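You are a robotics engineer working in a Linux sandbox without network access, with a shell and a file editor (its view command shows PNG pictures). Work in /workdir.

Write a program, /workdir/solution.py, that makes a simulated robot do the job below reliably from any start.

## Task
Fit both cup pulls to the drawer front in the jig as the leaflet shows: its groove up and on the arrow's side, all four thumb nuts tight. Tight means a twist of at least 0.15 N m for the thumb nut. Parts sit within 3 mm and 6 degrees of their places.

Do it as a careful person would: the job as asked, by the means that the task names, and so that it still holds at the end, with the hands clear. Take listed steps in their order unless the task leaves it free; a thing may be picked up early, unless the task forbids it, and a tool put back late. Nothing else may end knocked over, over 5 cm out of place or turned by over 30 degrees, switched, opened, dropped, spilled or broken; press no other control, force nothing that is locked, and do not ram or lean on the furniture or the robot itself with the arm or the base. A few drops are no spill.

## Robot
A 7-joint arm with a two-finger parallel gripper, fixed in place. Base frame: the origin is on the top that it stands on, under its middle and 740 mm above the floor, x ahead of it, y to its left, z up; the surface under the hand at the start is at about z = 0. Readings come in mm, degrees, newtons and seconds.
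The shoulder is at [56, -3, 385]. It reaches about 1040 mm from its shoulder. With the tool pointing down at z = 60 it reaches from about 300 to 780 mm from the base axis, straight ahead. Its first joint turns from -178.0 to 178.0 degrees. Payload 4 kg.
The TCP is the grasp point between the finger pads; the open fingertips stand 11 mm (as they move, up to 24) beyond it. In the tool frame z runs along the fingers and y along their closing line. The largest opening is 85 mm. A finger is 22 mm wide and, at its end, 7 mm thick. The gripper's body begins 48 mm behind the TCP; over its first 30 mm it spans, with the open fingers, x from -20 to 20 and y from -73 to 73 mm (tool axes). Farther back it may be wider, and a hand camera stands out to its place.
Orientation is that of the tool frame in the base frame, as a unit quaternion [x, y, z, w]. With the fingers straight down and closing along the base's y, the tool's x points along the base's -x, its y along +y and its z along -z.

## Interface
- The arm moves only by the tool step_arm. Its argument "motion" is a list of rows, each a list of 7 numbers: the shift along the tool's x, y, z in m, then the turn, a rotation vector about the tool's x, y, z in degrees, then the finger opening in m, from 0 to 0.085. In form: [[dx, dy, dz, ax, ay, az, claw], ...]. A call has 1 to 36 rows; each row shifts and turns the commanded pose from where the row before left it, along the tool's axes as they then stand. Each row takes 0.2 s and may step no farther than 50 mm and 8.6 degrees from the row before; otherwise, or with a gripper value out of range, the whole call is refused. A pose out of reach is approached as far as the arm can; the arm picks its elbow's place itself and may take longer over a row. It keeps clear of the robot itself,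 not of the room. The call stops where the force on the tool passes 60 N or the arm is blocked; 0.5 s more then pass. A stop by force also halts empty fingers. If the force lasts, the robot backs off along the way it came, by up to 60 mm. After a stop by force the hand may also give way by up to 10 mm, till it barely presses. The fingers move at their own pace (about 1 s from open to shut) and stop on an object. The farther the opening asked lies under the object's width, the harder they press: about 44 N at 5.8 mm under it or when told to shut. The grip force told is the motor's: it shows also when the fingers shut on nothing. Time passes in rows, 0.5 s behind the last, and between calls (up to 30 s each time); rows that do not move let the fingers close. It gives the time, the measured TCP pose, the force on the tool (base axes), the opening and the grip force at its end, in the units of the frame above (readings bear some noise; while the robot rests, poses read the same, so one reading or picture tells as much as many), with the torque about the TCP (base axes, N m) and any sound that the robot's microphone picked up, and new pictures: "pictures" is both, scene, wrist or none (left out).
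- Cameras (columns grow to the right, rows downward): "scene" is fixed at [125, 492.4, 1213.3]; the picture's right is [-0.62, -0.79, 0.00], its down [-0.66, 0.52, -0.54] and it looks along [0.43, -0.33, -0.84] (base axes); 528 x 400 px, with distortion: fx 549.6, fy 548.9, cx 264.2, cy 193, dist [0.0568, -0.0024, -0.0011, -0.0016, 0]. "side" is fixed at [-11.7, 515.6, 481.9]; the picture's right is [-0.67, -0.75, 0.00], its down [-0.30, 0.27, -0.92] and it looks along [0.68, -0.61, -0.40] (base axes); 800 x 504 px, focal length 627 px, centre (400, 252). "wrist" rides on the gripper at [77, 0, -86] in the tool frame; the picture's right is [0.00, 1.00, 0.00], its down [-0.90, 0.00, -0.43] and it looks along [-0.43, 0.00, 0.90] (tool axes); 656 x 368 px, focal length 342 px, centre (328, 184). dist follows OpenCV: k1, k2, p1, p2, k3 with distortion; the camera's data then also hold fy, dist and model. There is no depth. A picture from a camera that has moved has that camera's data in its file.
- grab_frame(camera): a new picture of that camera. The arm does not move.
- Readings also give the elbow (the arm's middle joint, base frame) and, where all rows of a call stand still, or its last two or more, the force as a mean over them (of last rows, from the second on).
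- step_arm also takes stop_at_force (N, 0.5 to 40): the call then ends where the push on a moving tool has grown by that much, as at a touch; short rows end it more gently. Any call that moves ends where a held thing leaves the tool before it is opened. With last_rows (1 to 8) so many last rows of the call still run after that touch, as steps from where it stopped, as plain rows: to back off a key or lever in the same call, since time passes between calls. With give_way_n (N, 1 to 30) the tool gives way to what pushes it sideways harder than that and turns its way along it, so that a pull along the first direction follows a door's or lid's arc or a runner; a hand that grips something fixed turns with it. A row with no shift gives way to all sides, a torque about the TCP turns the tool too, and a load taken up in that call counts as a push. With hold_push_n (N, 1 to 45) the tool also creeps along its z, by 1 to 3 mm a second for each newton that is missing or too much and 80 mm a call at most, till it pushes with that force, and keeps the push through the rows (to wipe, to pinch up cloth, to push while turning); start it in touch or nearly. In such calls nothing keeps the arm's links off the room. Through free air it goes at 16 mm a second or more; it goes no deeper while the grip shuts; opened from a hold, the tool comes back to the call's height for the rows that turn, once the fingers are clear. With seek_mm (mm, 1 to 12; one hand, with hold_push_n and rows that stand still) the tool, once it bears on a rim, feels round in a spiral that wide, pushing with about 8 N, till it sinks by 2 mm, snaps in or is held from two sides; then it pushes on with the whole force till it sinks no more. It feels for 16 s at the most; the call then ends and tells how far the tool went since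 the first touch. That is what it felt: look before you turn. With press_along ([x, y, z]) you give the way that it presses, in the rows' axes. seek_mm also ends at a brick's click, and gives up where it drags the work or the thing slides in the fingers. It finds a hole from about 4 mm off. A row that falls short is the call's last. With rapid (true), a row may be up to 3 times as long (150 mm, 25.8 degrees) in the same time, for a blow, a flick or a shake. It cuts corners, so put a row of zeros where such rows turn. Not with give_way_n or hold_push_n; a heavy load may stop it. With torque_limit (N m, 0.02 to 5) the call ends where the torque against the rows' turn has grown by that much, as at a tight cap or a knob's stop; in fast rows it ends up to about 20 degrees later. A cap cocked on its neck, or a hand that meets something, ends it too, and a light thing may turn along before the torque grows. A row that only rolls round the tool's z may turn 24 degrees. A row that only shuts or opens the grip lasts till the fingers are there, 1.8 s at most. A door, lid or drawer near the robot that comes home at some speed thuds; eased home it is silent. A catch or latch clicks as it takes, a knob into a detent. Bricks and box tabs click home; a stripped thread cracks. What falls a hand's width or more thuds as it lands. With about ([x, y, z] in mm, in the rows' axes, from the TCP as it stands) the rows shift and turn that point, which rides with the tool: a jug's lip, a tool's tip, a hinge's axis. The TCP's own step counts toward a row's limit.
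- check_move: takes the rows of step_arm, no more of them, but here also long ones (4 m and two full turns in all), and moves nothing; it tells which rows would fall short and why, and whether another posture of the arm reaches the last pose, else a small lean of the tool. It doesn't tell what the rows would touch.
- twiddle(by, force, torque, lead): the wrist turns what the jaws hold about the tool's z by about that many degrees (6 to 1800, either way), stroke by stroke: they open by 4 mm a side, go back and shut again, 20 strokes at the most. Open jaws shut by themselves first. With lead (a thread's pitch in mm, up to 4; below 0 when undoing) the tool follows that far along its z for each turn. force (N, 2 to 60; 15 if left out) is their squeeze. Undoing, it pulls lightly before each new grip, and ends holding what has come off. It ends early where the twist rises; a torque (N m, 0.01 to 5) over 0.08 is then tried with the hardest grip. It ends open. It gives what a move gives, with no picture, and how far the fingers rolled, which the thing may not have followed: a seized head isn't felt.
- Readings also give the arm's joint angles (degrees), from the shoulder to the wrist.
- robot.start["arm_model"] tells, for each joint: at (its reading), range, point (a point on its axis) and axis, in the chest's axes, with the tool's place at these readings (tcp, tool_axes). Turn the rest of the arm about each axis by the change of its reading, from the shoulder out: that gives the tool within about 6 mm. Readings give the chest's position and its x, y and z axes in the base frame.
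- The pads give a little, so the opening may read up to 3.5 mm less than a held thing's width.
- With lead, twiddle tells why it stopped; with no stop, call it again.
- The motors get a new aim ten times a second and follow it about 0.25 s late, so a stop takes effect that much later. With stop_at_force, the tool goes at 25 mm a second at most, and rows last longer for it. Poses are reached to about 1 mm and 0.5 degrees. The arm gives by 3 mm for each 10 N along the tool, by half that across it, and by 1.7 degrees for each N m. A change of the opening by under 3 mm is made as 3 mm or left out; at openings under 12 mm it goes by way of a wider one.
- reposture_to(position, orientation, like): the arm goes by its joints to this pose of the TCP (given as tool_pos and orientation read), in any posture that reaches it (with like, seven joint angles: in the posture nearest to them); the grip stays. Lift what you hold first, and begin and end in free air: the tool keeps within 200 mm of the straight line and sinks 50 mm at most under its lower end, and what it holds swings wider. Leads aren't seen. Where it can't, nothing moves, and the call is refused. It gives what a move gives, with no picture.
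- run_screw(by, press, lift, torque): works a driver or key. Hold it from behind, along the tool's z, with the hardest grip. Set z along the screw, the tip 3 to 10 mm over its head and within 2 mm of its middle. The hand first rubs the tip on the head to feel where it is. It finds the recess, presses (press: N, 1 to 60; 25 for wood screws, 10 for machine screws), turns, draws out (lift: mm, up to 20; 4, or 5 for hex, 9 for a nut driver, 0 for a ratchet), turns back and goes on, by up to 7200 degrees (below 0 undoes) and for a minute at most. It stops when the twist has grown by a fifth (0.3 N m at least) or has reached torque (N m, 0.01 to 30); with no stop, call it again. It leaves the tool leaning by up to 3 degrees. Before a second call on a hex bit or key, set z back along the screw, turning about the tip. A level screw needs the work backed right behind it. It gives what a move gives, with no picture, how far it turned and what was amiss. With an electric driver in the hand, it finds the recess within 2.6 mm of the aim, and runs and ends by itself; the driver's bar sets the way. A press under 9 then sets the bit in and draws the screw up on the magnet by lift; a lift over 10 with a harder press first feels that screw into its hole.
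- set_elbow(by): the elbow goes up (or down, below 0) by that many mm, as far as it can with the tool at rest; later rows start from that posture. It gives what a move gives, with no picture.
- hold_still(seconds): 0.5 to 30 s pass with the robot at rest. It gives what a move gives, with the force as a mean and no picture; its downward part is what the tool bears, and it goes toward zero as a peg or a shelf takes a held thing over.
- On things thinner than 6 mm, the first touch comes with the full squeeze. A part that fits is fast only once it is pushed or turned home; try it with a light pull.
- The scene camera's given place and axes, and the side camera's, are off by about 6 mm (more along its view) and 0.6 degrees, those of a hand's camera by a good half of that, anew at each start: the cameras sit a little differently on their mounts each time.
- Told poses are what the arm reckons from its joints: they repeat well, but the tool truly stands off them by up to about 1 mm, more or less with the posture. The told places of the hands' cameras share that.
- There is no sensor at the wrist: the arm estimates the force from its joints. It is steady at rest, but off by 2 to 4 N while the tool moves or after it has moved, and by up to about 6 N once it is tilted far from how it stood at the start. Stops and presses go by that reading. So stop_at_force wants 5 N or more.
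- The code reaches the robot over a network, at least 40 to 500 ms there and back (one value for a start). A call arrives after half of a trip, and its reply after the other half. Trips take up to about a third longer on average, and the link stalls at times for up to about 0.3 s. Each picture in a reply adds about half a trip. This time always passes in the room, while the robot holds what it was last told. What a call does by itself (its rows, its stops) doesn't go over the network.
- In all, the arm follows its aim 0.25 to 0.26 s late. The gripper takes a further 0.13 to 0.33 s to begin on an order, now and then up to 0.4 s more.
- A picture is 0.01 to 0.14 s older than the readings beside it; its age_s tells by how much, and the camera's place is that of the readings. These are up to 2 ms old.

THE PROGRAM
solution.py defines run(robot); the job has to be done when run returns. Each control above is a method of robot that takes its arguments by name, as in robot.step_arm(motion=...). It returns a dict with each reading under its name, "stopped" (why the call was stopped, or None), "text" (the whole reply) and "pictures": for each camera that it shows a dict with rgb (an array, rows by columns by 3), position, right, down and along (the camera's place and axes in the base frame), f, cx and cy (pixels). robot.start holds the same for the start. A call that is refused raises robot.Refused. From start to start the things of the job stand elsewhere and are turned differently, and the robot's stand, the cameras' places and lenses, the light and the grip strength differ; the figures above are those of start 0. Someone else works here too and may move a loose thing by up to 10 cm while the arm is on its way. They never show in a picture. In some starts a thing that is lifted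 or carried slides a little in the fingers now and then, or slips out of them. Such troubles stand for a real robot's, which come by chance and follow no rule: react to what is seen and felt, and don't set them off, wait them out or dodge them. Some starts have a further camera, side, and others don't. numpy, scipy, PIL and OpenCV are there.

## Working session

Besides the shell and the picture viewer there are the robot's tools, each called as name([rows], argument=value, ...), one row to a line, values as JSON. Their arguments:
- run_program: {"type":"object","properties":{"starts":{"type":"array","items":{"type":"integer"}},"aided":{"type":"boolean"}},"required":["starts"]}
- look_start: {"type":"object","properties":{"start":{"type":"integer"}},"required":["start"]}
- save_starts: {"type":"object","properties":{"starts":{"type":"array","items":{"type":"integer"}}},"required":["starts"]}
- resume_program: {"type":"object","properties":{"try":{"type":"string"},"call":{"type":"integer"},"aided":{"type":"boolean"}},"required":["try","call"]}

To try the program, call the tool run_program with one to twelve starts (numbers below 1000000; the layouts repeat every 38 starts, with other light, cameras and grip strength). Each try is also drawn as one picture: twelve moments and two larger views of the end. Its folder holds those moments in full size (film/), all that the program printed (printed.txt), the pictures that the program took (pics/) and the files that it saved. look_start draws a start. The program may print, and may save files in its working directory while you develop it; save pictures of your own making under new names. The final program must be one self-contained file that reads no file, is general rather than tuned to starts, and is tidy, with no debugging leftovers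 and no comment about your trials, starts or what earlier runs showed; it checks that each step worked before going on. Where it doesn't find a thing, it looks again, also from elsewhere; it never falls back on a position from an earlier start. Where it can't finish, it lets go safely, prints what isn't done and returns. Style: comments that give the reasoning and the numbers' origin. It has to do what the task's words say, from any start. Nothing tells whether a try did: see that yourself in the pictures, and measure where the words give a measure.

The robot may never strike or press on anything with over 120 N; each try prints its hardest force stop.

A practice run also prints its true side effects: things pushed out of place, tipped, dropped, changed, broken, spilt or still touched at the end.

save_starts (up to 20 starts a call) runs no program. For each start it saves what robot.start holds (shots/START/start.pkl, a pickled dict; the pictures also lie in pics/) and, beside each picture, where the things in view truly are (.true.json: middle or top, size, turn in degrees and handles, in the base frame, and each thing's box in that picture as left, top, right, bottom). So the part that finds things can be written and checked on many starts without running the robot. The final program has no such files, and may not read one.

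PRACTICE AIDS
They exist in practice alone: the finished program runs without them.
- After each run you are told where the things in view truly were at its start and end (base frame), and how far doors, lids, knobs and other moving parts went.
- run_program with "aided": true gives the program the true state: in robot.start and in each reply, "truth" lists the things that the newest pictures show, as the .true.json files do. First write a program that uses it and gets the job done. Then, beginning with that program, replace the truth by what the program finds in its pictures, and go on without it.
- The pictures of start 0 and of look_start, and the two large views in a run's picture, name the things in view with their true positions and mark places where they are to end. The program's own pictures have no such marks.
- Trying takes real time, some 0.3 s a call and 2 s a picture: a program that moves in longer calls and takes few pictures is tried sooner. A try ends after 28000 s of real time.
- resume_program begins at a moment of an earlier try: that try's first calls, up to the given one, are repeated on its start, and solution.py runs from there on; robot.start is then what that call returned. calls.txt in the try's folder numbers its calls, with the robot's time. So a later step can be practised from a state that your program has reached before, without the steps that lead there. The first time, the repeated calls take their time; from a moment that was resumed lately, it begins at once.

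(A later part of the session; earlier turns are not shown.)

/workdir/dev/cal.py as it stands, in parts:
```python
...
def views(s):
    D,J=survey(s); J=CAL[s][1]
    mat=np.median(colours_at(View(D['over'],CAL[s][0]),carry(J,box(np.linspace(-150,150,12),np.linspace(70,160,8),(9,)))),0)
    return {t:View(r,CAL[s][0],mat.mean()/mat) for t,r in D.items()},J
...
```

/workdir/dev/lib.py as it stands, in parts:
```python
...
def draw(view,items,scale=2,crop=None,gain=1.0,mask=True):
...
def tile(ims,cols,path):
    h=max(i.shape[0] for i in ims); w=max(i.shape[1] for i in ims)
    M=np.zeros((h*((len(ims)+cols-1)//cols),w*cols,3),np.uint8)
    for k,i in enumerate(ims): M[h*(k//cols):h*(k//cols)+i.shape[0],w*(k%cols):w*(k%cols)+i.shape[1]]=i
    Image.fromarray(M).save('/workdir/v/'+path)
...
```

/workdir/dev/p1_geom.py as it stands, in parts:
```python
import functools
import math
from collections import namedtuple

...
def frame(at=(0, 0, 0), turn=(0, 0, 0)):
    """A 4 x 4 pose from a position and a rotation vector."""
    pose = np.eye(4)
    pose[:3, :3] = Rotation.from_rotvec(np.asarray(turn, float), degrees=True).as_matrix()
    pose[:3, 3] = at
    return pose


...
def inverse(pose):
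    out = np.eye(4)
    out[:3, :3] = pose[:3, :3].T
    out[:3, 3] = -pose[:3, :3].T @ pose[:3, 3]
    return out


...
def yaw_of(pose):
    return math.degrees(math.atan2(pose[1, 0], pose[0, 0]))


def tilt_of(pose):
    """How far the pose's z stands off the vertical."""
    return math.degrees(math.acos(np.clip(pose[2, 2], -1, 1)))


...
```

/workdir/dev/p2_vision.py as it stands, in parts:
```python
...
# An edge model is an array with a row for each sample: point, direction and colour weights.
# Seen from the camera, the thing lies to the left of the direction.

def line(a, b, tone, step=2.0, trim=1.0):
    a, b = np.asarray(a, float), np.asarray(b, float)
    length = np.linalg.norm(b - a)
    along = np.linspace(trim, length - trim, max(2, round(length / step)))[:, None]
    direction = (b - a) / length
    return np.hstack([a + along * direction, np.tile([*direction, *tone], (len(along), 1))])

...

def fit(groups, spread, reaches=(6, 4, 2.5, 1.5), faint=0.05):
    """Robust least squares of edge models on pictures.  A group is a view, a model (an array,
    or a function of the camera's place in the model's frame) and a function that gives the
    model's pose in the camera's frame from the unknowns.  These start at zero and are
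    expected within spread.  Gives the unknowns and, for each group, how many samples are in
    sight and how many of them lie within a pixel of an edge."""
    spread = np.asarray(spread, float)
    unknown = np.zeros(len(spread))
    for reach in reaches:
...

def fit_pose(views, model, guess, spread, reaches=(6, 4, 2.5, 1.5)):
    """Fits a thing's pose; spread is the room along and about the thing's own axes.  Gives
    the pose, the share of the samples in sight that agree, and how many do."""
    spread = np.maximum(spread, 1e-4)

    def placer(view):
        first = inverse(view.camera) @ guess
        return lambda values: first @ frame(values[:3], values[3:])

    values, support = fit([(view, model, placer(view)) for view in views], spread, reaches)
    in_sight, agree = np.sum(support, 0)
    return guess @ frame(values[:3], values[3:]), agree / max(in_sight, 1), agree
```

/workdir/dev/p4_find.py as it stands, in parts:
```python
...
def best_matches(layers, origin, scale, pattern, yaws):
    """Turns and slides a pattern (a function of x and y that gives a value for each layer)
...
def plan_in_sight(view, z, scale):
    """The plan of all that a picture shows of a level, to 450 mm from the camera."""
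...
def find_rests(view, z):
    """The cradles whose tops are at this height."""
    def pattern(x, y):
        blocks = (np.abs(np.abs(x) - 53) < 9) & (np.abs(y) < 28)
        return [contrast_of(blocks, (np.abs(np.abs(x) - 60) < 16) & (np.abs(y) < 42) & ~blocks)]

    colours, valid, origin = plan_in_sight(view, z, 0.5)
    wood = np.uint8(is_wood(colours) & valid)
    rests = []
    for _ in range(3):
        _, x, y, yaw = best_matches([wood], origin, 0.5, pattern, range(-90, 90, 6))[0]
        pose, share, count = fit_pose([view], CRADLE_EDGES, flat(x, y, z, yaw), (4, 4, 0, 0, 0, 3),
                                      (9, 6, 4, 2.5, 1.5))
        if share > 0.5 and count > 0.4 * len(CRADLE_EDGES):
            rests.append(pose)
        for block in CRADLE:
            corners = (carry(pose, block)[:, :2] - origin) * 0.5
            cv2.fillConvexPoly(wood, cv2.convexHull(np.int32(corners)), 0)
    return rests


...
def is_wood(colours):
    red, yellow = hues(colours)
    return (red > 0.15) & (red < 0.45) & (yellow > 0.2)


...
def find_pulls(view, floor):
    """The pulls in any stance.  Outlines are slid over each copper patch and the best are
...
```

```bash
cd /workdir/dev; cat p5_arm.py p6_kinds.py; cat cal.py lib.py xh.py
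```

```text
# ------------------------------------------------------------------ the arm

OPEN = 85.0
# The links' lengths, from the robot's arm model.
SHOULDER = np.array((60.0, 0.0, 385.0))
UPPER_ARM, FOREARM, HAND_LENGTH = 421.0, 314.0, 310.0


def roll_of(pose):
    """How far the hand is rolled from the middle of the last joint's range."""
    bearing = math.degrees(math.atan2(pose[1, 3], pose[0, 3] - SHOULDER[0]))
    x_axis, y_axis = (inverse(hand(0, 0, 0, bearing)) @ pose)[:2, :2].T
    return math.degrees(math.atan2(x_axis[1] - y_axis[0], x_axis[0] + y_axis[1]))


def lean_of(pose):
    return 180 - tilt_of(pose)


def reachable(pose):
    """Whether the arm gets there with its elbow up.  The elbow's range lets the wrist be 243 to
    735 mm from the shoulder, and the wrist bends by 117 degrees; a margin is kept to each."""
    wrist = carry(pose, (0, 0, -HAND_LENGTH)) - SHOULDER
    span = np.linalg.norm(wrist)
    if not 260 < span < 724:
        return False
    along = wrist / span
    up = np.array((0, 0, 1)) - along * along[2]
    foot = (span ** 2 + UPPER_ARM ** 2 - FOREARM ** 2) / (2 * span)
    elbow = along * foot + up / np.linalg.norm(up) * math.sqrt(UPPER_ARM ** 2 - foot ** 2)
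    bend = math.degrees(math.acos(np.clip((wrist - elbow) @ pose[:3, 2] / FOREARM, -1, 1)))
    return bend < 100 and abs(roll_of(pose)) < 150


@functools.cache
def hand_points(opening):
    """Points that fill the fingers, the gripper's body, the camera and the wrist."""
    bulk = [box((-22, 22), (-73, 73), (-78, -48)), box((45, 100), (-48, 48), (-110, -72))]
    wrist = turned_body(0, 0, *((48, z) for z in range(-80, -330, -20)))
    return np.vstack([*(filled(corners, 4) for corners in finger_boxes(opening)),
                      *(filled(corners, 8) for corners in bulk), wrist])


class Arm:
    """Takes the hand to poses in the base frame.  Rows are steps from the commanded pose,
    which isn't told, so it is tracked here as aim."""

    def __init__(self, robot):
        self.robot = robot
        self.claw = OPEN
        self.note(robot.start)
        self.aim = self.pose

    def note(self, reply):
        self.reply = reply
        self.pose = tool_pose(reply)
        self.width = reply["grip_width"]
        return reply

    def use(self, control, **arguments):
        """Calls a control that leaves the commanded pose where it ends."""
        self.note(getattr(self.robot, control)(**arguments))
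        self.aim = self.pose
        return self.reply

    def rows(self, goals, step, swing):
        rows, at = [], self.aim
        for goal in goals:
            distance, angle = apart(at, goal)
            count = max(1, math.ceil(distance / step), math.ceil(angle / swing))
            for pose in [between(at, goal, (k + 1) / count) for k in range(count)]:
                change = inverse(at) @ pose
                row = [*change[:3, 3] / 1000, *rotvec(change), self.claw / 1000]
                rows.append(([float(value) for value in row], pose))
                at = pose
        return rows

    def move(self, *goals, claw=None, step=40.0, still=0, pictures="none", **options):
        """Goes through the goals, step mm a row; tells whether nothing stopped it."""
        self.claw = self.claw if claw is None else float(np.clip(claw, 0, OPEN))
        goals = goals or (self.aim,)
        rows = self.rows([*goals, *[goals[-1]] * still], step, min(8.0, step))
        while rows:
            batch, rows = rows[:36], rows[36:]
            self.note(self.robot.step_arm(motion=[row for row, _ in batch],
                                          pictures="none" if rows else pictures, **options))
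            if self.reply["stopped"]:
                self.aim = self.pose
                return False
            self.aim = self.pose if "hold_push_n" in options else batch[-1][1]
        return True

    def rest(self, trust):
        """Draws the tracked aim towards the pose read in free air.  A stop leaves it up to 2 mm
        off, whereas each reading has a chance part of 0.2 mm, so it goes only part of the way."""
        self.aim = between(self.aim, self.pose, trust)

    def settle(self, goal):
        """Stands finely at a pose.  The motors ignore changes of about a millimetre, so each
        correction goes by way of a point 4 mm higher."""
        for trust in (0.7, 0.5, 0.4, 0.3):
            if not self.move(raised(goal, 4), goal, still=1):
                return False
            self.rest(trust)
            if beside_by(self.pose, goal) < 0.35 and apart(self.pose, goal)[1] < 0.25:
                break
        return True

    def grip(self, opening):
        self.move(claw=opening, still=1)
        return self.width

    def can_follow(self, *goals):
        rows = [row for row, _ in self.rows(goals, 200.0, 40.0)]
        try:
            return "would fall short" not in self.robot.check_move(motion=rows)["text"]
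        except self.robot.Refused:
            return False


# ------------------------------------------------------------------ the kinds of parts

# The tool's pose in the part's frame, the width between the pads, the opening to come with,
# how far back along the tool the way in begins, and how much this grip is disliked.
Grip = namedtuple("Grip", "pose width opening back cost")


class Pull:
    name, distance, edges = "pull", 235.0, staticmethod(pull_edges)
    bodies = [PLATE, CUP, *PULL_STUDS]

    def __init__(self):
        self.grips = []
        # By the plate's long edges, near the fingertips so that the palm clears the studs.
        for yaw in (0, 180):
            for lean in range(-35, 36, 5):
                for along, inset, cost in ((0, 9, 0), (0, 16, 15), (-18, 16, 30), (18, 16, 30)):
                    if (inset == 9 or abs(lean) <= 20) and (along == 0 or abs(lean) <= 10):
                        pose = hand(along, 0, -1.5, yaw, lean) @ shift(z=-inset)
                        self.grips.append(Grip(pose, 42, 56, 40, cost))
        # By both studs from outside, with the fingers' lowest corner 3 mm over the plate.
        for yaw in (-90, 90):
            for lean in range(-80, 81, 10):
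                sin, cos = abs(math.sin(math.radians(lean))), math.cos(math.radians(lean))
                for aside in (0, -5, 5):
                    height = 3 + (11 + abs(aside)) * sin + 12 * cos
                    pose = hand(0, STUD_Y, height, yaw, lean) @ shift(aside, 0, -4)
                    self.grips.append(Grip(pose, 69, 81, 35, 40 + 2 * abs(aside)))
        # By plate and cup from the open side, which suits a pull that lies on its back.
        for yaw in (0, 180):
            for lean in (-15, 0, 15):
                pose = shift(0, 17, -12.5) @ turn(x=-90) @ hand(0, 0, 0, yaw, lean) @ shift(z=-10)
                self.grips.append(Grip(pose, 25, 41, 30, 60 + abs(lean)))

    def aspects(self, pose):
        return [pose]

    def find(self, view, level):
        return find_pulls(view, level + MAT_Z)

    def fit(self, views, guess, spread, reaches=(6, 4, 2.5, 1.5)):
        pose, share, count = fit_pose(views, pull_edges, guess, spread, reaches)
        return pose if share > 0.45 and count > 40 * len(views) else None


class Front:
    name, distance, edges = "front", 340.0, staticmethod(front_edges)
    bodies = [FRONT]
    # Across its width, with the fingertips 2 mm short of its painted face.
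    grips = [Grip(hand(0, 0, 4, yaw, lean), FRONT_WIDTH, 74, 30, 0)
             for yaw in (0, 180) for lean in (0, -12, 12, -24, 24)]

    def aspects(self, pose):
        return [pose]

    def find(self, view, level):
        return find_front(view, (level + 30, level + 75))

    def fit(self, views, guess, spread, reaches=(6, 4, 2.5, 1.5)):
        pose, share, count = fit_pose(views, front_edges, guess, spread, reaches)
        return pose if share > 0.5 and count > 50 * len(views) else None


class Disc:
    """Washers or nuts."""
    distance = 190.0

    def __init__(self, name, body, edges, spots, colour, depths):
        self.name, self.bodies, self.edges = name, [body], edges
        self.spots, self.colour = spots, colour
        self.width, self.thick = np.ptp(body, axis=0)[[0, 2]]
        # Across the rim, with the fingertips' lowest corner at one of the depths under the top.
        self.grips = []
        for lean in (0, -10, 10, -20, 20, 30):
            corner = 11 * abs(math.sin(math.radians(lean)))
            for rank, depth in enumerate(depths):
                inset = tip_length(self.width) - (depth - corner) / math.cos(math.radians(lean))
                self.grips.append(Grip(hand(0, 0, 0, 0, lean) @ shift(z=-inset), self.width,
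                                       self.width + 9, depth + 10, 15 * rank + abs(lean)))

    def aspects(self, pose):
        """A round part may be taken from any side."""
        level = tilt_of(pose) < 8
        return [(flat(*pose[:3, 3]) if level else pose) @ turn(z=yaw) for yaw in range(-90, 91, 15)]

    def find(self, view, level):
        found = []
        for floor in (RAIL_Z, MAT_Z - 4, FRONT_Z):
            z = level + floor + self.thick
            for spot in self.spots(view, z):
                pose = self.fit([view], flat(*spot, z), (3, 3, 6, 0, 0, 0), (4, 2.5, 1.5))
                if pose is not None and all(np.linalg.norm(
                        view.project(pose[:3, 3]) - view.project(other[:3, 3])) > 8 for other in found):
                    found.append(pose)
        return found

    def fit(self, views, guess, spread, reaches=(6, 4, 2.5, 1.5)):
        """The part's pose if its outline and its colour are there."""
        pose, share, count = fit_pose(views, self.edges, guess, spread, reaches)
        face = carry(pose, circle(0, 0, 0, 0.33 * self.width, ANY)[:, :3])
        colours = np.vstack([colours_at(view, face) for view in views])
        right = self.colour(colours) | views[0].glaring(colours)
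        there = share > 0.55 and count >= 20 * len(views) and right.sum() > 0.7 * len(right)
        return pose if there else None


PULLS, FRONTS = Pull(), Front()
WASHERS = Disc("washer", WASHER, washer_edges, washer_spots, is_steel, (5.5, 4.2, 2.9))
NUTS = Disc("nut", NUT, nut_edges, nut_spots, is_brass, (10.0, 7.0))


class Room:
    """A height map of what stands on the table, in cells of 2 mm."""
    CORNER, CELL, SIZE = np.array((0.0, -600.0)), 2.0, 600

    def __init__(self, jig):
        places = self.CORNER[:, None] + self.CELL * np.arange(self.SIZE)
        self.points = np.stack([*np.meshgrid(*places), np.zeros((self.SIZE,) * 2)], -1)
        # The leaflet stands at least 50 mm off the mat's long edge and leans away from it.
        across = carry(inverse(jig), self.points)[..., 1] - MAT[:, 1].mean()
        self.height = np.float32(jig[2, 3] + np.clip(2 * (np.abs(across) - 210), 0, 270))
        self.grown = {}
        self.add(jig, [MAT, JIG_BASE])
        for x in POCKETS:
            self.add(jig @ shift(x, 0, POCKET_Z), CRADLE)

    def cells(self, points):
        cells = np.round((points[..., :2] - self.CORNER) / self.CELL)
        return np.clip(cells, 0, self.SIZE - 1).astype(np.int32)

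    def cover(self, where, top):
        self.height[where] = np.maximum(self.height[where], top)
        self.grown = {}

    def footprint(self, points):
        mask = np.zeros(self.height.shape, np.uint8)
        return cv2.fillConvexPoly(mask, cv2.convexHull(self.cells(points)), 1)

    def add(self, pose, bodies):
        for body in bodies:
            points = carry(pose, body)
            self.cover(self.footprint(points) > 0, points[:, 2].max())

    def gap(self, points, margin):
        """How far the points are above all that lies within the margin beside them."""
        if margin not in self.grown:
            size = 2 * round(margin / self.CELL) + 1
            disc = cv2.getStructuringElement(cv2.MORPH_ELLIPSE, (size, size))
            self.grown[margin] = cv2.dilate(self.height, disc)
        columns, rows = self.cells(points).T
        return np.min(points[:, 2] - self.grown[margin][rows, columns])

    def strain(self, part, grip):
        """What it costs to have the hand at a part with this grip; infinite if it can't be."""
        tool = part @ grip.pose
        way_in = [tool @ shift(z=-grip.back * share) for share in (0, 0.3, 0.6, 1)]
        if lean_of(tool) > 50 or not all(map(reachable, (tool, way_in[-1], raised(tool, 70)))):
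            return math.inf
        points = np.vstack([carry(tool, hand_points(grip.width)),
                            *(carry(pose, hand_points(grip.opening)) for pose in way_in)])
        if self.gap(points, 2) < -0.3:
            return math.inf
        tight = sum(self.gap(points, margin) < -0.3 for margin in (4, 8))
        return lean_of(tool) + 0.15 * abs(roll_of(tool)) + 12 * tight
from lib import *
from data import *
from t1 import jig_model
import os,pickle
def calib(s):
    D,J=survey(s); tags=['over','c0','c1','c2','c3','near','far']
    V=[View(D[t],margin=8) for t in tags]; M=jig_model()
    def pl(v): return lambda x: inverse(v.tool@frame(x[:3])@NOMINAL_MOUNT@frame(turn=x[3:6]))@flat(*J)@frame(x[6:9],x[9:12])
    x,sup=fit([(v,M,pl(v)) for v in V],[3,3,5,.5,.5,.5,2,2,2,.03,.03,.5],(14,10,7,5,3,2,1.5))
    return frame(x[:3])@NOMINAL_MOUNT@frame(turn=x[3:6]), flat(*J)@frame(x[6:9],x[9:12])
if not os.path.exists('cal.pkl'): pickle.dump({s:calib(s) for s in S},open('cal.pkl','wb'))
CAL=pickle.load(open('cal.pkl','rb'))
def views(s):
    D,J=survey(s); J=CAL[s][1]
    mat=np.median(colours_at(View(D['over'],CAL[s][0]),carry(J,box(np.linspace(-150,150,12),np.linspace(70,160,8),(9,)))),0)
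    return {t:View(r,CAL[s][0],mat.mean()/mat) for t,r in D.items()},J
def measure(name,obs,reach=3):
    """obs: (view,pose,edges); solves in-plane inward offset and z"""
    A=[];b=[]
    for v,pose,e in obs:
        T=inverse(v.camera)@pose
        e,at,n,c=find_edges(v,T,e,reach); k=c>.06; e,at,n=e[k],at[k],n[k]
        if not len(e): continue
        f=lambda d:((v.pixels(carry(T,e[:,:3]+d))-at)*n).sum(1)
        inw=np.column_stack([-e[:,4],e[:,3],0*e[:,0]])
        A.append(np.column_stack([f(inw)-f(0),f(np.array([0,0,1]))-f(0)])); b.append(-f(0))
    A=np.vstack(A);b=np.concatenate(b);w=np.ones(len(b))
    for i in range(10):
        x=np.linalg.solve((A.T*w)@A+np.diag([0,1e-2]),(A.T*w)@b); w=1/(1+((A@x-b)/.5)**2)
    w1=np.ones(len(b))
    for i in range(10):
        x1=(A[:,0]*w1)@b/((A[:,0]*w1)@A[:,0]); w1=1/(1+((A[:,0]*x1-b)/.5)**2)
    print(name,'inward %.2f dz %.2f'%tuple(x),'| z fixed: %.2f'%x1,'n',len(b),'mad %.2f'%np.median(np.abs(A@x-b)))
import glob,sys
_src=''.join(open(f).read() for f in sorted(glob.glob('/workdir/dev/p[0-9]*_*.py')))
exec(compile(_src,'parts','exec'))
from PIL import Image
def draw(view,items,scale=2,crop=None,gain=1.0,mask=True):
    im=np.clip(view.rgb*gain,0,255).astype(np.uint8)
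    if mask: im=np.where(view.free[...,None]>0,im,im//2+np.uint8([0,0,50]))
    im=cv2.resize(np.ascontiguousarray(im),None,fx=scale,fy=scale,interpolation=cv2.INTER_CUBIC)
    for pose,model,*c in items:
        e=model((inverse(pose)@view.camera)[:3,3]) if callable(model) else model
        for u,v in (view.project(carry(pose,e[:,:3]))+.5)*scale-.5:
            if abs(u)<9999 and abs(v)<9999: cv2.circle(im,(int(round(u*8)),int(round(v*8))),8,c[0] if c else (0,255,0),-1,shift=3)
    if crop: im=im[int(crop[1]*scale):int(crop[3]*scale),int(crop[0]*scale):int(crop[2]*scale)]
    return im
def tile(ims,cols,path):
    h=max(i.shape[0] for i in ims); w=max(i.shape[1] for i in ims)
    M=np.zeros((h*((len(ims)+cols-1)//cols),w*cols,3),np.uint8)
    for k,i in enumerate(ims): M[h*(k//cols):h*(k//cols)+i.shape[0],w*(k%cols):w*(k%cols)+i.shape[1]]=i
    Image.fromarray(M).save('/workdir/v/'+path)
np.set_printoptions(precision=2,suppress=True,linewidth=160)

import pickle
LOG=open('log.txt','w')
def say(*a):
    print(*[np.round(x,2) if isinstance(x,(np.ndarray,float,list)) else x for x in a],file=LOG,flush=True)
def T(a,name=None):
    return {t['name']:t for t in a.reply['truth']}
def show(a,tag,*names):
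    r=a.reply
    say(tag,'t',r['time'],'p',r['tool_pos'],'F',r['contact_force'],'T',r['torque'],'w',r['grip_width'],r['gripper_force'],r['stopped'])
    for t in r.get('truth',[]):
        if any(n in t['name'] for n in names): say('    ',t['name'],t['centre'],t['yaw'],t.get('tilt'))
```

```bash
cd /workdir/dev; cat x1.py x2.py t8.py t9.py data.py; ls ../runs; ls ../runs/007_start0; cat ../runs/012*/log.txt | cut -c1-220 | head -60
```

```text
import pickle
LOG=open('log.txt','w')
def say(*a):
    print(*[np.round(x,2) if isinstance(x,(np.ndarray,float,list)) else x for x in a],file=LOG,flush=True)
def T(a,name=None):
    return {t['name']:t for t in a.reply['truth']}
def show(a,tag,*names):
    r=a.reply
    say(tag,'t',r['time'],'p',r['tool_pos'],'F',r['contact_force'],'T',r['torque'],'w',r['grip_width'],r['gripper_force'],r['stopped'])
    for t in r.get('truth',[]):
        if any(n in t['name'] for n in names): say('    ',t['name'],t['centre'],t['yaw'],t.get('tilt'))
def run(robot):
    a=Arm(robot)
    say(repr(robot.start['truth']))
    tr=robot.start['truth']
    fr=[t for t in tr if t['name']=='drawer front'][0]['centre']; jx,jy=fr[0],fr[1]+103
    p=a.pose.copy(); p[2,3]=380; a.move(p)
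    a.use('reposture_to',position=[600,0,380],orientation=[float(x) for x in Rotation.from_matrix(hand(0,0,0,0,25)[:3,:3]).as_quat()],like=[0,20,0,100,0,35,0])
    for (dy,px) in ((-50,75),(65,-75)):
        G=hand(jx+265,jy+dy,36.5,0,35)@shift(z=-9)
        a.move(raised(G,80),claw=62,still=2,pictures='wrist'); show(a,'over','pull')
        a.settle(raised(G,8)); show(a,'settled')
        a.move(G,step=5,stop_at_force=6,still=1,pictures='wrist'); show(a,'down','pull')
        a.grip(0); a.move(pictures='wrist'); show(a,'grip','pull')
        a.move(raised(G,10),step=4); a.move(raised(G,70),still=2,pictures='wrist'); show(a,'lift','pull')
        P=hand(jx+px,jy,52.5,0,35)@shift(z=-9)
        a.move(raised(P,54),raised(P,12)); a.settle(raised(P,6),pictures='wrist'); show(a,'hover','pull')
        a.move(raised(P,-4),step=2,stop_at_force=6,pictures='wrist'); show(a,'set','pull')
        a.grip(60); a.move(raised(P,70),still=2,pictures='wrist'); show(a,'left','pull')
    G=hand(jx,jy-103,27+12,0,0)
    a.move(raised(G,130),claw=80); a.move(raised(G,50),still=2,pictures='wrist'); show(a,'over','front')
    a.settle(raised(G,8)); a.move(G,step=5,stop_at_force=6,still=1); a.grip(0); a.move(pictures='wrist'); show(a,'grip','front')
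    a.move(raised(G,10),step=4); a.move(raised(G,90),still=2,pictures='wrist'); show(a,'lift','front')
    P=hand(jx,jy+1,62+12,0,0)
    a.move(raised(P,55)); a.settle(raised(P,36),pictures='wrist'); show(a,'hover','front','pull')
    a.move(raised(P,-4),step=2,stop_at_force=6,pictures='wrist'); show(a,'set','front','pull')
    say(a.reply['text'])
def run(robot):
    a=Arm(robot); a.claw=0
    jx,jy=650,10
    a.grip(75); P=a.pose.copy(); a.move(raised(P,70),still=2,pictures='wrist'); show(a,'left','front','pull')
    a.move(hand(jx-40,jy,120),still=2,pictures='wrist')
    studs=[(jx+1+d,jy-5) for d in (107,43,-43,-107)]
    for (wx,wy),(sx,sy) in list(zip([(415,-60),(415,-5),(355,-60),(355,-5)],studs))[:2]:
        G=hand(wx,wy,14.5+24)
        a.move(raised(G,90),claw=30); a.move(raised(G,30),still=2,pictures='wrist')
        a.settle(raised(G,8)); a.move(G,step=4,stop_at_force=6,still=1,pictures='wrist'); show(a,'down')
        a.grip(0); a.move(pictures='wrist'); show(a,'grip','washer')
        a.move(raised(G,90),still=2,pictures='wrist'); show(a,'lift','washer')
        P=hand(sx,sy,86+24-2.5)
        a.move(raised(P,20)); a.settle(raised(P,5),pictures='wrist'); show(a,'hover','washer')
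        a.move(raised(P,-14),step=2,stop_at_force=6,pictures='wrist'); show(a,'set','washer')
        a.grip(28); a.move(raised(P,25),still=2,pictures='wrist'); show(a,'left','washer')
    for (wx,wy),(sx,sy) in list(zip([(415,65),(355,65)],studs))[:1]:
        G=hand(wx,wy,12+24)
        a.move(raised(G,90),claw=36); a.move(raised(G,30),still=2,pictures='wrist')
        a.settle(raised(G,14)); a.move(G,step=4,stop_at_force=6,still=1,pictures='wrist'); show(a,'down')
        a.grip(0); a.move(pictures='wrist'); show(a,'grip','nut')
        a.move(raised(G,90),still=2,pictures='wrist'); show(a,'lift','nut')
        P=hand(sx,sy,86+24+3)
        a.move(raised(P,20)); a.settle(raised(P,5),pictures='wrist'); show(a,'hover','nut')
        a.move(raised(P,-14),step=2,stop_at_force=5,pictures='wrist'); show(a,'set','nut')
        for i in range(3):
            a.use('twiddle',by=720,lead=0.8,torque=0.25); say(a.reply['text']); a.claw=a.width
            a.move(pictures='wrist'); show(a,'tw','nut'); 
from cal import *
import time
def pp(p,J): q=inverse(J)@p; return '(%.1f %.1f %.1f y%.1f t%.1f)'%(*q[:3,3],yaw_of(q),tilt_of(q))
for s in S:
    V,J=views(s); t0=time.time()
    R=find_rests(V['pulls'],38+J[2,3]); P=PULLS.find(V['pulls'],J[2,3]); t1=time.time()
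    print(s,[pp(p,J) for p in R],round(t1-t0,1))
    for p in P:
        q=PULLS.fit([V['pullL'],V['pullR'],V['pulls']],p,(3,3,3,5,3,3))
        room=Room(J)
        for r in R: room.add(r,CRADLE)
        t0=time.time(); c=sorted((g.cost+room.strain(q,g),i) for i,g in enumerate(PULLS.grips)); goal=J@shift(75,0,54)
        d=sorted((k+room.strain(goal,PULLS.grips[i]),i) for k,i in c if k<1e9)
        g=PULLS.grips[c[0][1]]; h=PULLS.grips[d[0][1]]
        if tilt_of(q)>5 or s<2: print('   ',pp(q,J),'pick',round(c[0][0]),g.width,round(lean_of(q@g.pose)),round(roll_of(q@g.pose)),sum(k<1e9 for k,i in c),'direct',d[0][0],h.width,h.cost,round(lean_of(q@h.pose)),round(time.time()-t0,2))
        else: print('   ',pp(q,J))
from cal import *
def pp(p,J): q=inverse(J)@p; return '(%.1f %.1f %.1f y%.1f t%.1f)'%(*q[:3,3],yaw_of(q),tilt_of(q))
for s in (0,31):
    V,J=views(s)
    for y in (65,-50):
        p,sh,c=fit_pose([V['pulls']],CRADLE_EDGES,J@flat(265,y,38),(4,4,0,0,0,3),(9,6,4,2.5,1.5)); print(pp(p,J),sh,c,len(CRADLE_EDGES))
    P=PULLS.find(V['pulls'],J[2,3]); q=max(P,key=tilt_of); q=PULLS.fit([V['pullL'],V['pullR'],V['pulls']],q,(3,3,3,5,3,3))
    room=Room(J)
    for y in (65,-50): room.add(J@flat(265,y,38),CRADLE)
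    print(pp(q,J))
    for i,g in enumerate(PULLS.grips):
        t=q@g.pose
        if lean_of(t)<52 and reachable(t) and abs(roll_of(t))<110: print(i,g.width,g.cost,round(lean_of(t)),round(roll_of(t)),reachable(raised(t,70)),[round(room.gap(carry(t,hand_points(w)),m),1) for w in (g.width,g.opening) for m in (0,2)],round(room.strain(q,g),0))
import pickle, numpy as np
from scipy.spatial.transform import Rotation as Rot
S=[0,1,3,4,6,8,11,14,19,31,38,69]
def survey(s):
    L=pickle.load(open(f'/workdir/runs/007_start{s}/log.pkl','rb'))
    D={t:r for t,r in L if t and r.get('pictures')}
    fr=[t for t in L[0][1]['truth'] if t['name']=='drawer front'][0]['centre']
    return D,np.array([fr[0],fr[1]+103,0.])
004_start2
005_start2
006_start2
007_start0
007_start1
007_start11
007_start14
007_start19
007_start3
007_start31
007_start38
007_start4
007_start6
007_start69
007_start8
008_start1
009_start1
010_start1
011_start1
012_start1
013_start1
014_start1
015_start1
016_start1
calls.txt
film
film.png
log.pkl
pics
printed.txt
solution.py
time: 410.7
tool_pos: [756.7, 3.7, 102.1]
orientation: [0.98, 0.198, -0.004, -0.011]
contact_force: [0.1, -0.3, -0.7]
mean force: [0.2, -0.1, -0.62]
torque: [-0.15, 0.06, -0.06]
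grip_width: 33.5
gripper_force: 0.1
joint angles: [-1.5, 72.9, -4.4, 35.4, 3.2, 72.5, 22.1]
elbow: [461.8, -16.0, 509.2]
chest position: [-0.1, 0.0, 384.7]
chest axes: [[1.0, 0.0, 0.0], [0.0, 1.0, 0.0], [0.0, 0.0, 1.0]]
fingers rolled: 27.0
strokes: 2
stopped: the twist at the wrist rose to the torque asked for
tw t 411.7 p [756.7   3.6 102.2] F [ 0.1 -0.3 -0.7] T [-0.14  0.05 -0.05] w 33.5 0.1 None
     thumb nut [757.   4.  80.] 158.0 0
     thumb nut [355.  65.  16.] -180.0 0
     thumb nut [398. 141.  16.] -94.0 0
     thumb nut [355. 125.  16.] -180.0 0
time: 424.1
tool_pos: [756.6, 3.5, 102.2]
orientation: [0.989, 0.145, -0.002, -0.011]
contact_force: [0.0, -0.6, 1.9]
mean force: [-0.04, -0.38, 1.81]
torque: [-0.14, 0.08, 0.08]
grip_width: 32.5
gripper_force: 0.0
joint angles: [-1.3, 72.5, -3.4, 36.2, 2.2, 71.7, 16.2]
elbow: [461.1, -14.1, 511.9]
chest position: [-0.1, 0.0, 384.7]
chest axes: [[1.0, 0.0, 0.0], [0.0, 1.0, 0.0], [0.0, 0.0, 1.0]]
fingers rolled: 2.0
strokes: 2
stopped: the twist at the wrist rose to the torque asked for
tw t 425.1 p [756.6   3.5 102.2] F [ 0.  -0.6  1.8] T [-0.13  0.1   0.07] w 32.5 0.1 None
     thumb nut [757.   4.  80.] 153.0 0
     thumb nut [355.  65.  16.] -180.0 0
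     thumb nut [398. 141.  16.] -94.0 0
     thumb nut [355. 125.  16.] -180.0 0
time: 437.4
tool_pos: [756.2, 3.8, 102.2]
orientation: [0.994, 0.106, -0.001, -0.01]
contact_force: [0.2, -1.4, 1.3]
mean force: [0.18, -1.31, 1.27]
torque: [0.14, 0.04, -0.02]
grip_width: 32.5
gripper_force: 0.1
joint angles: [-1.0, 72.2, -2.6, 36.8, 1.5, 71.3, 11.8]
elbow: [460.1, -12.0, 513.9]
chest position: [-0.1, 0.0, 384.7]
chest axes: [[1.0, 0.0, 0.0], [0.0, 1.0, 0.0], [0.0, 0.0, 1.0]]
fingers rolled: 2.0
strokes: 2
stopped: the twist at the wrist rose to the torque asked for
tw t 438.5 p [756.2   3.8 102.2] F [ 0.2 -1.4  1.2] T [ 0.14  0.05 -0.01] w 32.5 0.2 None
     thumb nut [757.   4.  80.] 151.0 0
     thumb nut [355.  65.  16.] -180.0 0
     thumb nut [398. 141.  16.] -94.0 0
     thumb nut [355. 125.  16.] -180.0 0
```

```bash
cd /workdir/dev; cat > t10.py <<'E'
from cal import *
V,J=views(0)
print(J[:3,3],yaw_of(J))
ims=[]
for t in ('pulls','pullL','pullR'):
    v=V[t]; P=find_pulls(v,9)
    ims.append(draw(v,[(p,pull_edges) for p in P],scale=1.5))
    for p in P:
        q=inverse(J)@p; print(t,q[:3,3],Rotation.from_matrix(q[:3,:3]).as_euler('ZYX',degrees=True))
V,J=views(31)
v=V['pulls'];ims.append(draw(v,[(p,pull_edges) for p in find_pulls(v,9)],scale=1.5))
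tile(ims,2,'a.png')
E
python t10.py
```

```text
[650.5  -40.71   0.14] -0.3256379053505888
pulls [265.65  66.71  37.01] [ 0.13 -1.31  3.82]
pulls [291.26 -35.15  28.53] [77.84 -1.77 47.79]
pullL [264.39  66.48  39.51] [-0.08 -0.47  2.77]
pullL [291.49 -35.37  28.6 ] [77.78 -1.43 48.47]
pullR [266.3   67.34  37.89] [ 0.12 -0.01  0.  ]
pullR [292.48 -35.39  27.65] [77.78 -2.3  49.13]
```

View /workdir/v/a.png

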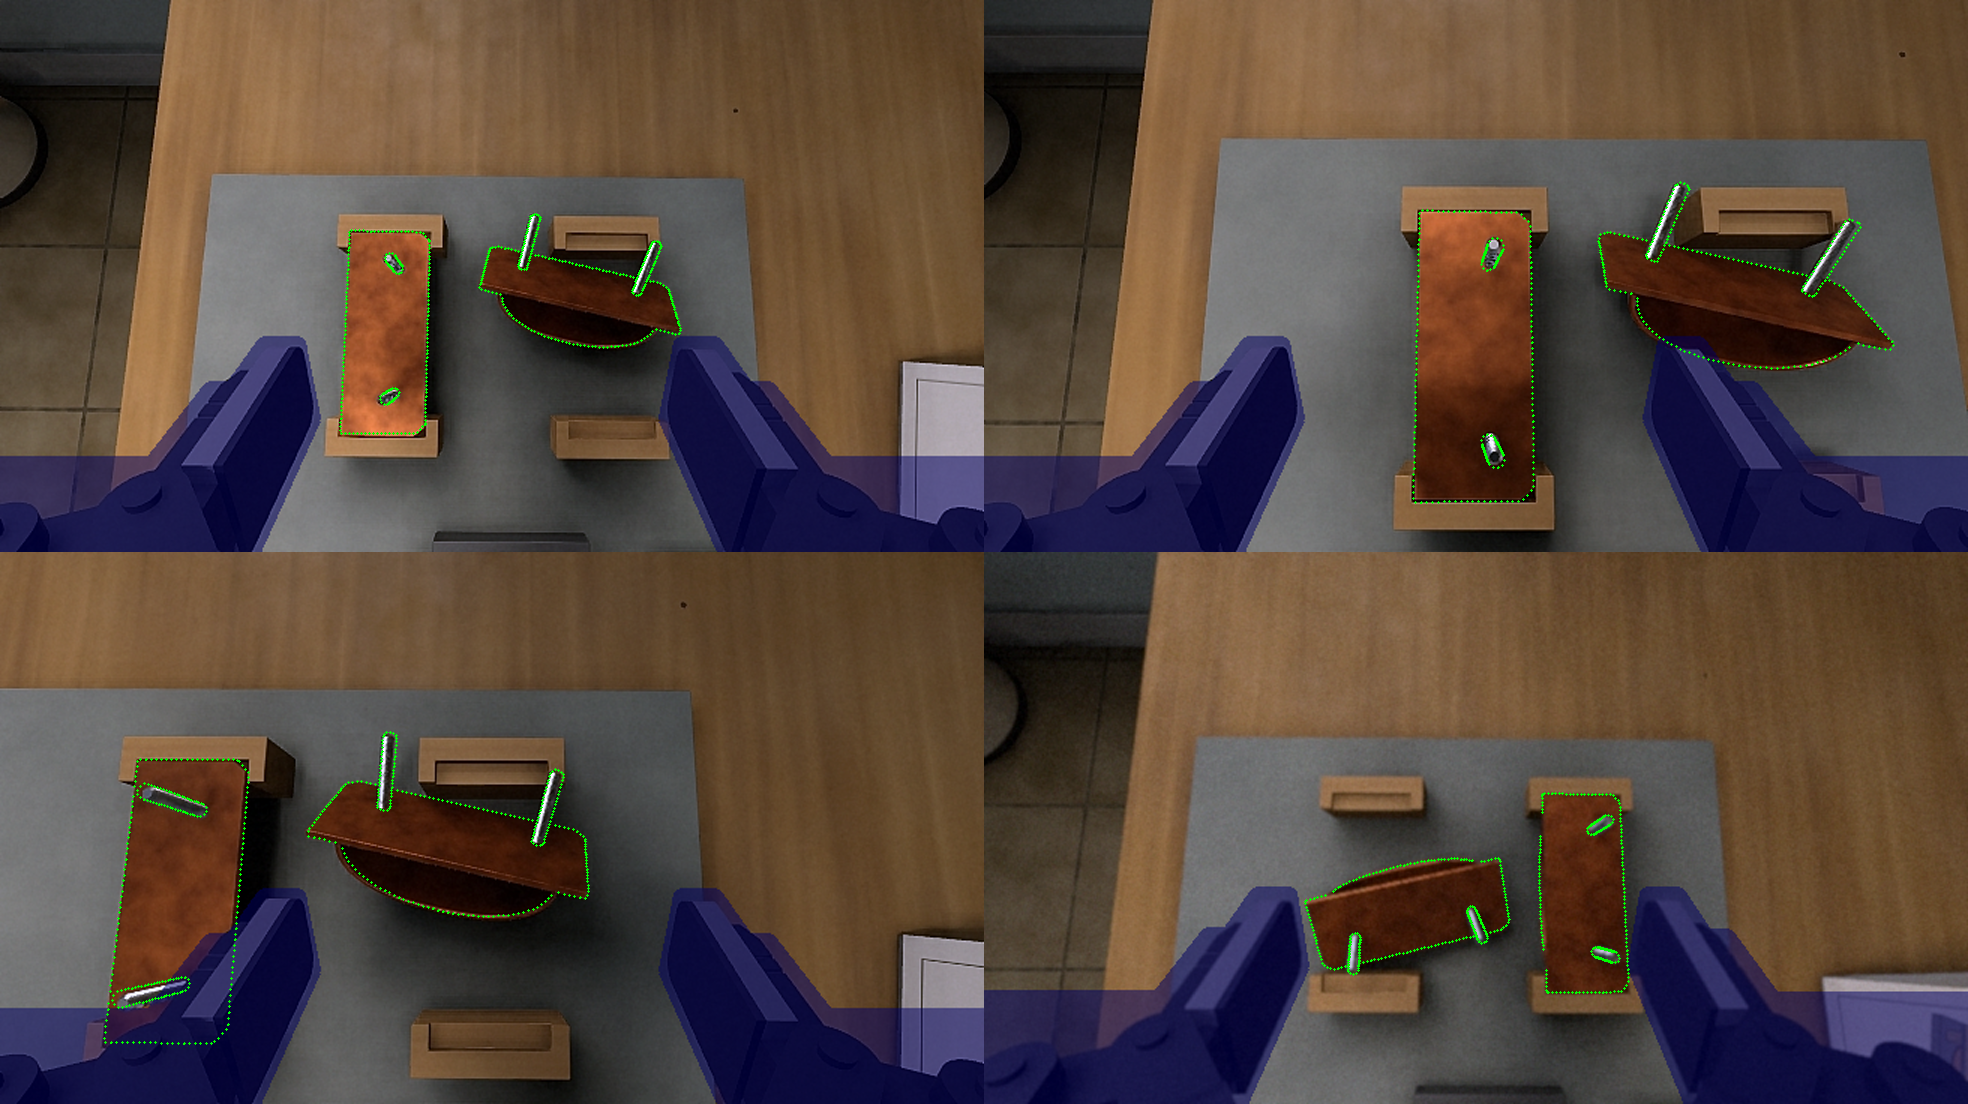

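View /workdir/start0/pics/000_side.png

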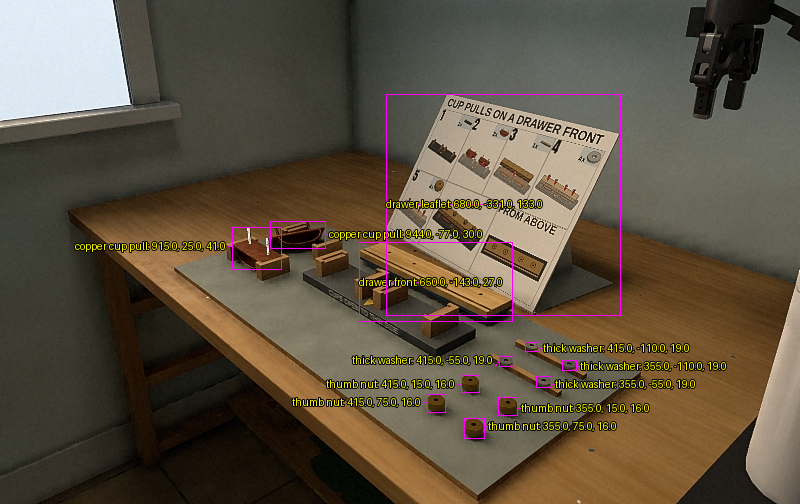

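```bash
cd /workdir/dev; python - <<'E'
import re
def sub(f,a,b,n=1):
    s=open(f).read(); assert a in s,(f,a); open(f,'w').write(s.replace(a,b,n))
sub('p1_geom.py','import functools\nimport math','import functools\nimport itertools\nimport math')
sub('p2_vision.py','''def fit_pose(views, model, guess, spread, reaches=(6, 4, 2.5, 1.5)):
    """Fits a thing's pose; spread is the room along and about the thing's own axes.  Gives
    the pose, the share of the samples in sight that agree, and how many do."""
    spread = np.maximum(spread, 1e-4)

    def placer(view):
        first = inverse(view.camera) @ guess
        return lambda values: first @ frame(values[:3], values[3:])

    values, support = fit([(view, model, placer(view)) for view in views], spread, reaches)
    in_sight, agree = np.sum(support, 0)
    return guess @ frame(values[:3], values[3:]), agree / max(in_sight, 1), agree
''','''def fit_pose(views, model, guess, spread, reaches=NEAR, axes=None):
    """Fits a thing's pose; spread is the room along and about its own axes, or the given ones.
    Gives the pose, the share of the samples in sight that agree, and how many do."""
    axes = guess if axes is None else axes
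    last = inverse(axes) @ guess

    def placer(first):
        return lambda values: first @ frame(values[:3], values[3:]) @ last

    values, support = fit([(view, model, placer(inverse(view.camera) @ axes)) for view in views],
                          np.maximum(spread, 1e-4), reaches)
    in_sight, agree = np.sum(support, 0)
    return placer(axes)(values), agree / max(in_sight, 1), agree
''')
sub('p2_vision.py','def fit(groups, spread, reaches=(6, 4, 2.5, 1.5), faint=0.05):','def fit(groups, spread, reaches, faint=0.05):')
sub('p2_vision.py','''the thing lies to the left of the direction.

''','''the thing lies to the left of the direction.

# How many pixels far an edge is sought, round by round, after a good or a rough guess.
NEAR = (6, 4, 2.5, 1.5)
FAR = (12, 9, 6, 4, 2.5, 1.5)


''')
sub('p4_find.py','''    for _ in range(3):
        _, x, y, yaw = best_matches([wood]''','''    for _ in range(6):
        _, x, y, yaw = best_matches([wood]''')
E
cat > t11.py <<'E'
from cal import *
import time
def pp(p,J): q=inverse(J)@p; return '(%.1f %.1f %.1f y%.1f t%.1f)'%(*q[:3,3],yaw_of(q),tilt_of(q))
for s in S:
    V,J=views(s); t0=time.time()
    R=find_rests(V['pulls'],38+J[2,3])
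    print(s,[pp(p,J) for p in R],round(time.time()-t0,1))
V,J=views(1); v=V['pulls']
c,val,o=plan_in_sight(v,38,1.5)
tile([np.uint8(np.clip(c,0,255)),np.uint8(np.repeat((is_wood(c)&val)[...,None],3,2)*255)],2,'a.png')
E
python t11.py; ls ../runs/012_start1/pics | head -5; head -5 ../runs/012_start1/calls.txt | cut -c1-200
```

```text
0 ['(264.9 -48.5 38.0 y-0.0 t0.0)', '(265.0 66.5 38.0 y0.0 t0.0)'] 0.3
1 ['(264.9 64.8 38.1 y0.0 t0.0)'] 0.3
3 ['(265.0 64.6 38.0 y-0.0 t0.0)'] 0.3
4 ['(265.1 65.1 38.1 y-0.1 t0.0)', '(265.0 -49.9 38.1 y-0.0 t0.0)'] 0.3
6 ['(265.1 -50.3 38.1 y0.0 t0.0)', '(265.1 64.6 38.1 y-0.1 t0.0)'] 0.3
8 ['(265.0 65.2 38.1 y-0.1 t0.0)'] 0.3
11 ['(264.5 -49.8 37.9 y-0.1 t0.0)', '(264.6 65.0 37.9 y-0.0 t0.0)'] 0.3
14 ['(265.1 64.9 38.0 y-0.1 t0.0)', '(265.0 -50.0 38.0 y-0.1 t0.0)'] 0.3
19 [] 0.3
31 ['(265.0 65.4 38.1 y0.0 t0.0)'] 0.3
38 ['(265.0 -49.9 38.2 y-0.2 t0.0)', '(265.0 64.9 38.2 y-0.0 t0.0)'] 0.3
69 ['(265.0 64.8 38.1 y0.0 t0.0)'] 0.3
155_wrist.json
155_wrist.png
157_wrist.json
157_wrist.png
160_wrist.json
1 0.9 s step_arm
2 8.7 s reposture_to
3 12.2 s step_arm
4 14.2 s step_arm
5 15.8 s step_arm
```

View /workdir/v/a.png

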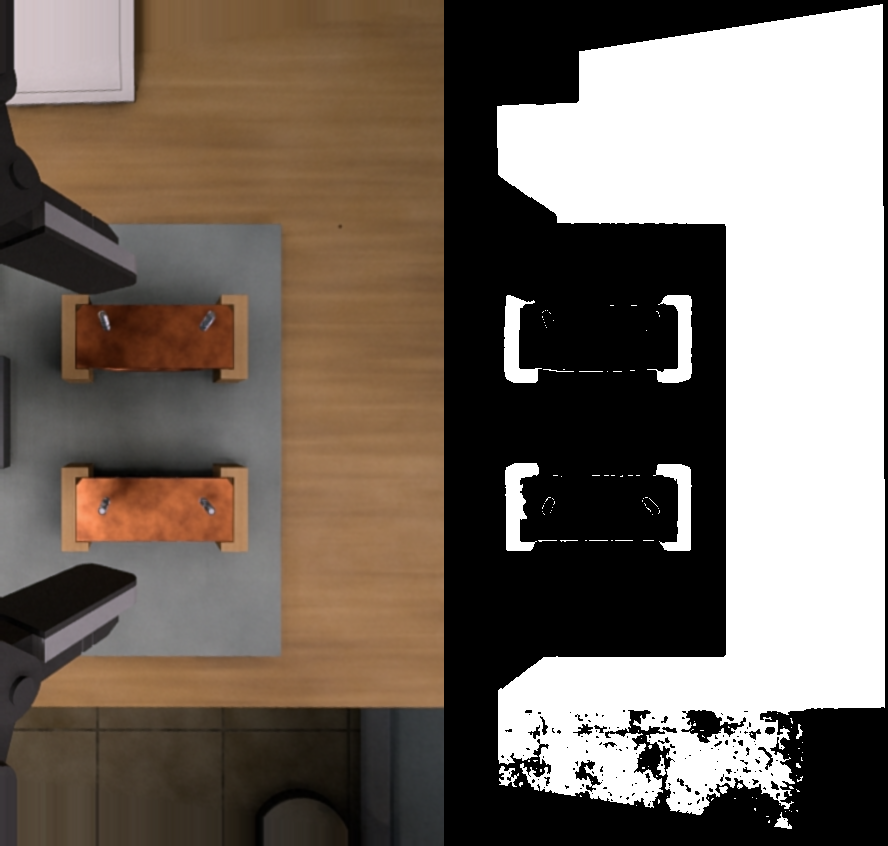

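```bash
cd /workdir/dev; cat > ed.py <<'E'
def sub(f,a,b,n=1):
    s=open('/workdir/dev/'+f).read(); assert a in s,(f,a); open('/workdir/dev/'+f,'w').write(s.replace(a,b,n))
E
python - <<'E'
from ed import sub
sub('p4_find.py','''    wood = np.uint8(is_wood(colours) & valid)
    rests = []
    for _ in range(6):''','''    # The table is wood too, so only patches under 34 mm wide count.
    wood = cv2.morphologyEx(np.uint8(is_wood(colours) & valid), cv2.MORPH_TOPHAT,
                            np.ones((17, 17), np.uint8))
    rests = []
    for _ in range(5):''')
sub('p4_find.py','''(4, 4, 0, 0, 0, 3),
                                      (9, 6, 4, 2.5, 1.5))''','''(4, 4, 0, 0, 0, 3),
                                      FAR)''')
E
python t11.py
```

```text
0 ['(264.9 -48.5 38.0 y-0.0 t0.0)', '(265.0 66.5 38.0 y0.0 t0.0)'] 0.2
1 ['(265.0 64.8 38.1 y0.0 t0.0)', '(265.0 -50.1 38.1 y-0.0 t0.0)'] 0.2
3 ['(265.0 64.6 38.0 y-0.0 t0.0)', '(265.0 -50.3 38.0 y-0.1 t0.0)'] 0.2
4 ['(265.1 65.1 38.1 y-0.1 t0.0)', '(265.0 -49.9 38.1 y-0.0 t0.0)'] 0.2
6 ['(265.1 -50.3 38.1 y-0.0 t0.0)', '(265.1 64.6 38.1 y-0.1 t0.0)'] 0.2
8 ['(265.0 65.1 38.1 y-0.1 t0.0)', '(264.9 -49.9 38.1 y-0.1 t0.0)'] 0.2
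11 ['(264.5 -49.9 37.9 y-0.0 t0.0)', '(264.6 65.0 37.9 y-0.0 t0.0)', '(328.9 245.6 37.9 y0.1 t0.0)'] 0.2
14 ['(265.1 64.9 38.0 y-0.0 t0.0)', '(265.0 -50.0 38.0 y-0.1 t0.0)'] 0.2
19 ['(264.9 -49.7 38.1 y0.0 t0.0)', '(265.0 65.4 38.1 y0.0 t0.0)'] 0.2
31 ['(265.0 65.4 38.1 y0.0 t0.0)', '(264.9 -49.3 38.1 y0.0 t0.0)'] 0.2
38 ['(265.0 -49.9 38.2 y-0.2 t0.0)', '(265.0 64.9 38.2 y-0.0 t0.0)'] 0.2
69 ['(265.0 64.8 38.1 y0.0 t0.0)', '(265.0 -50.1 38.1 y0.0 t0.0)'] 0.2
```

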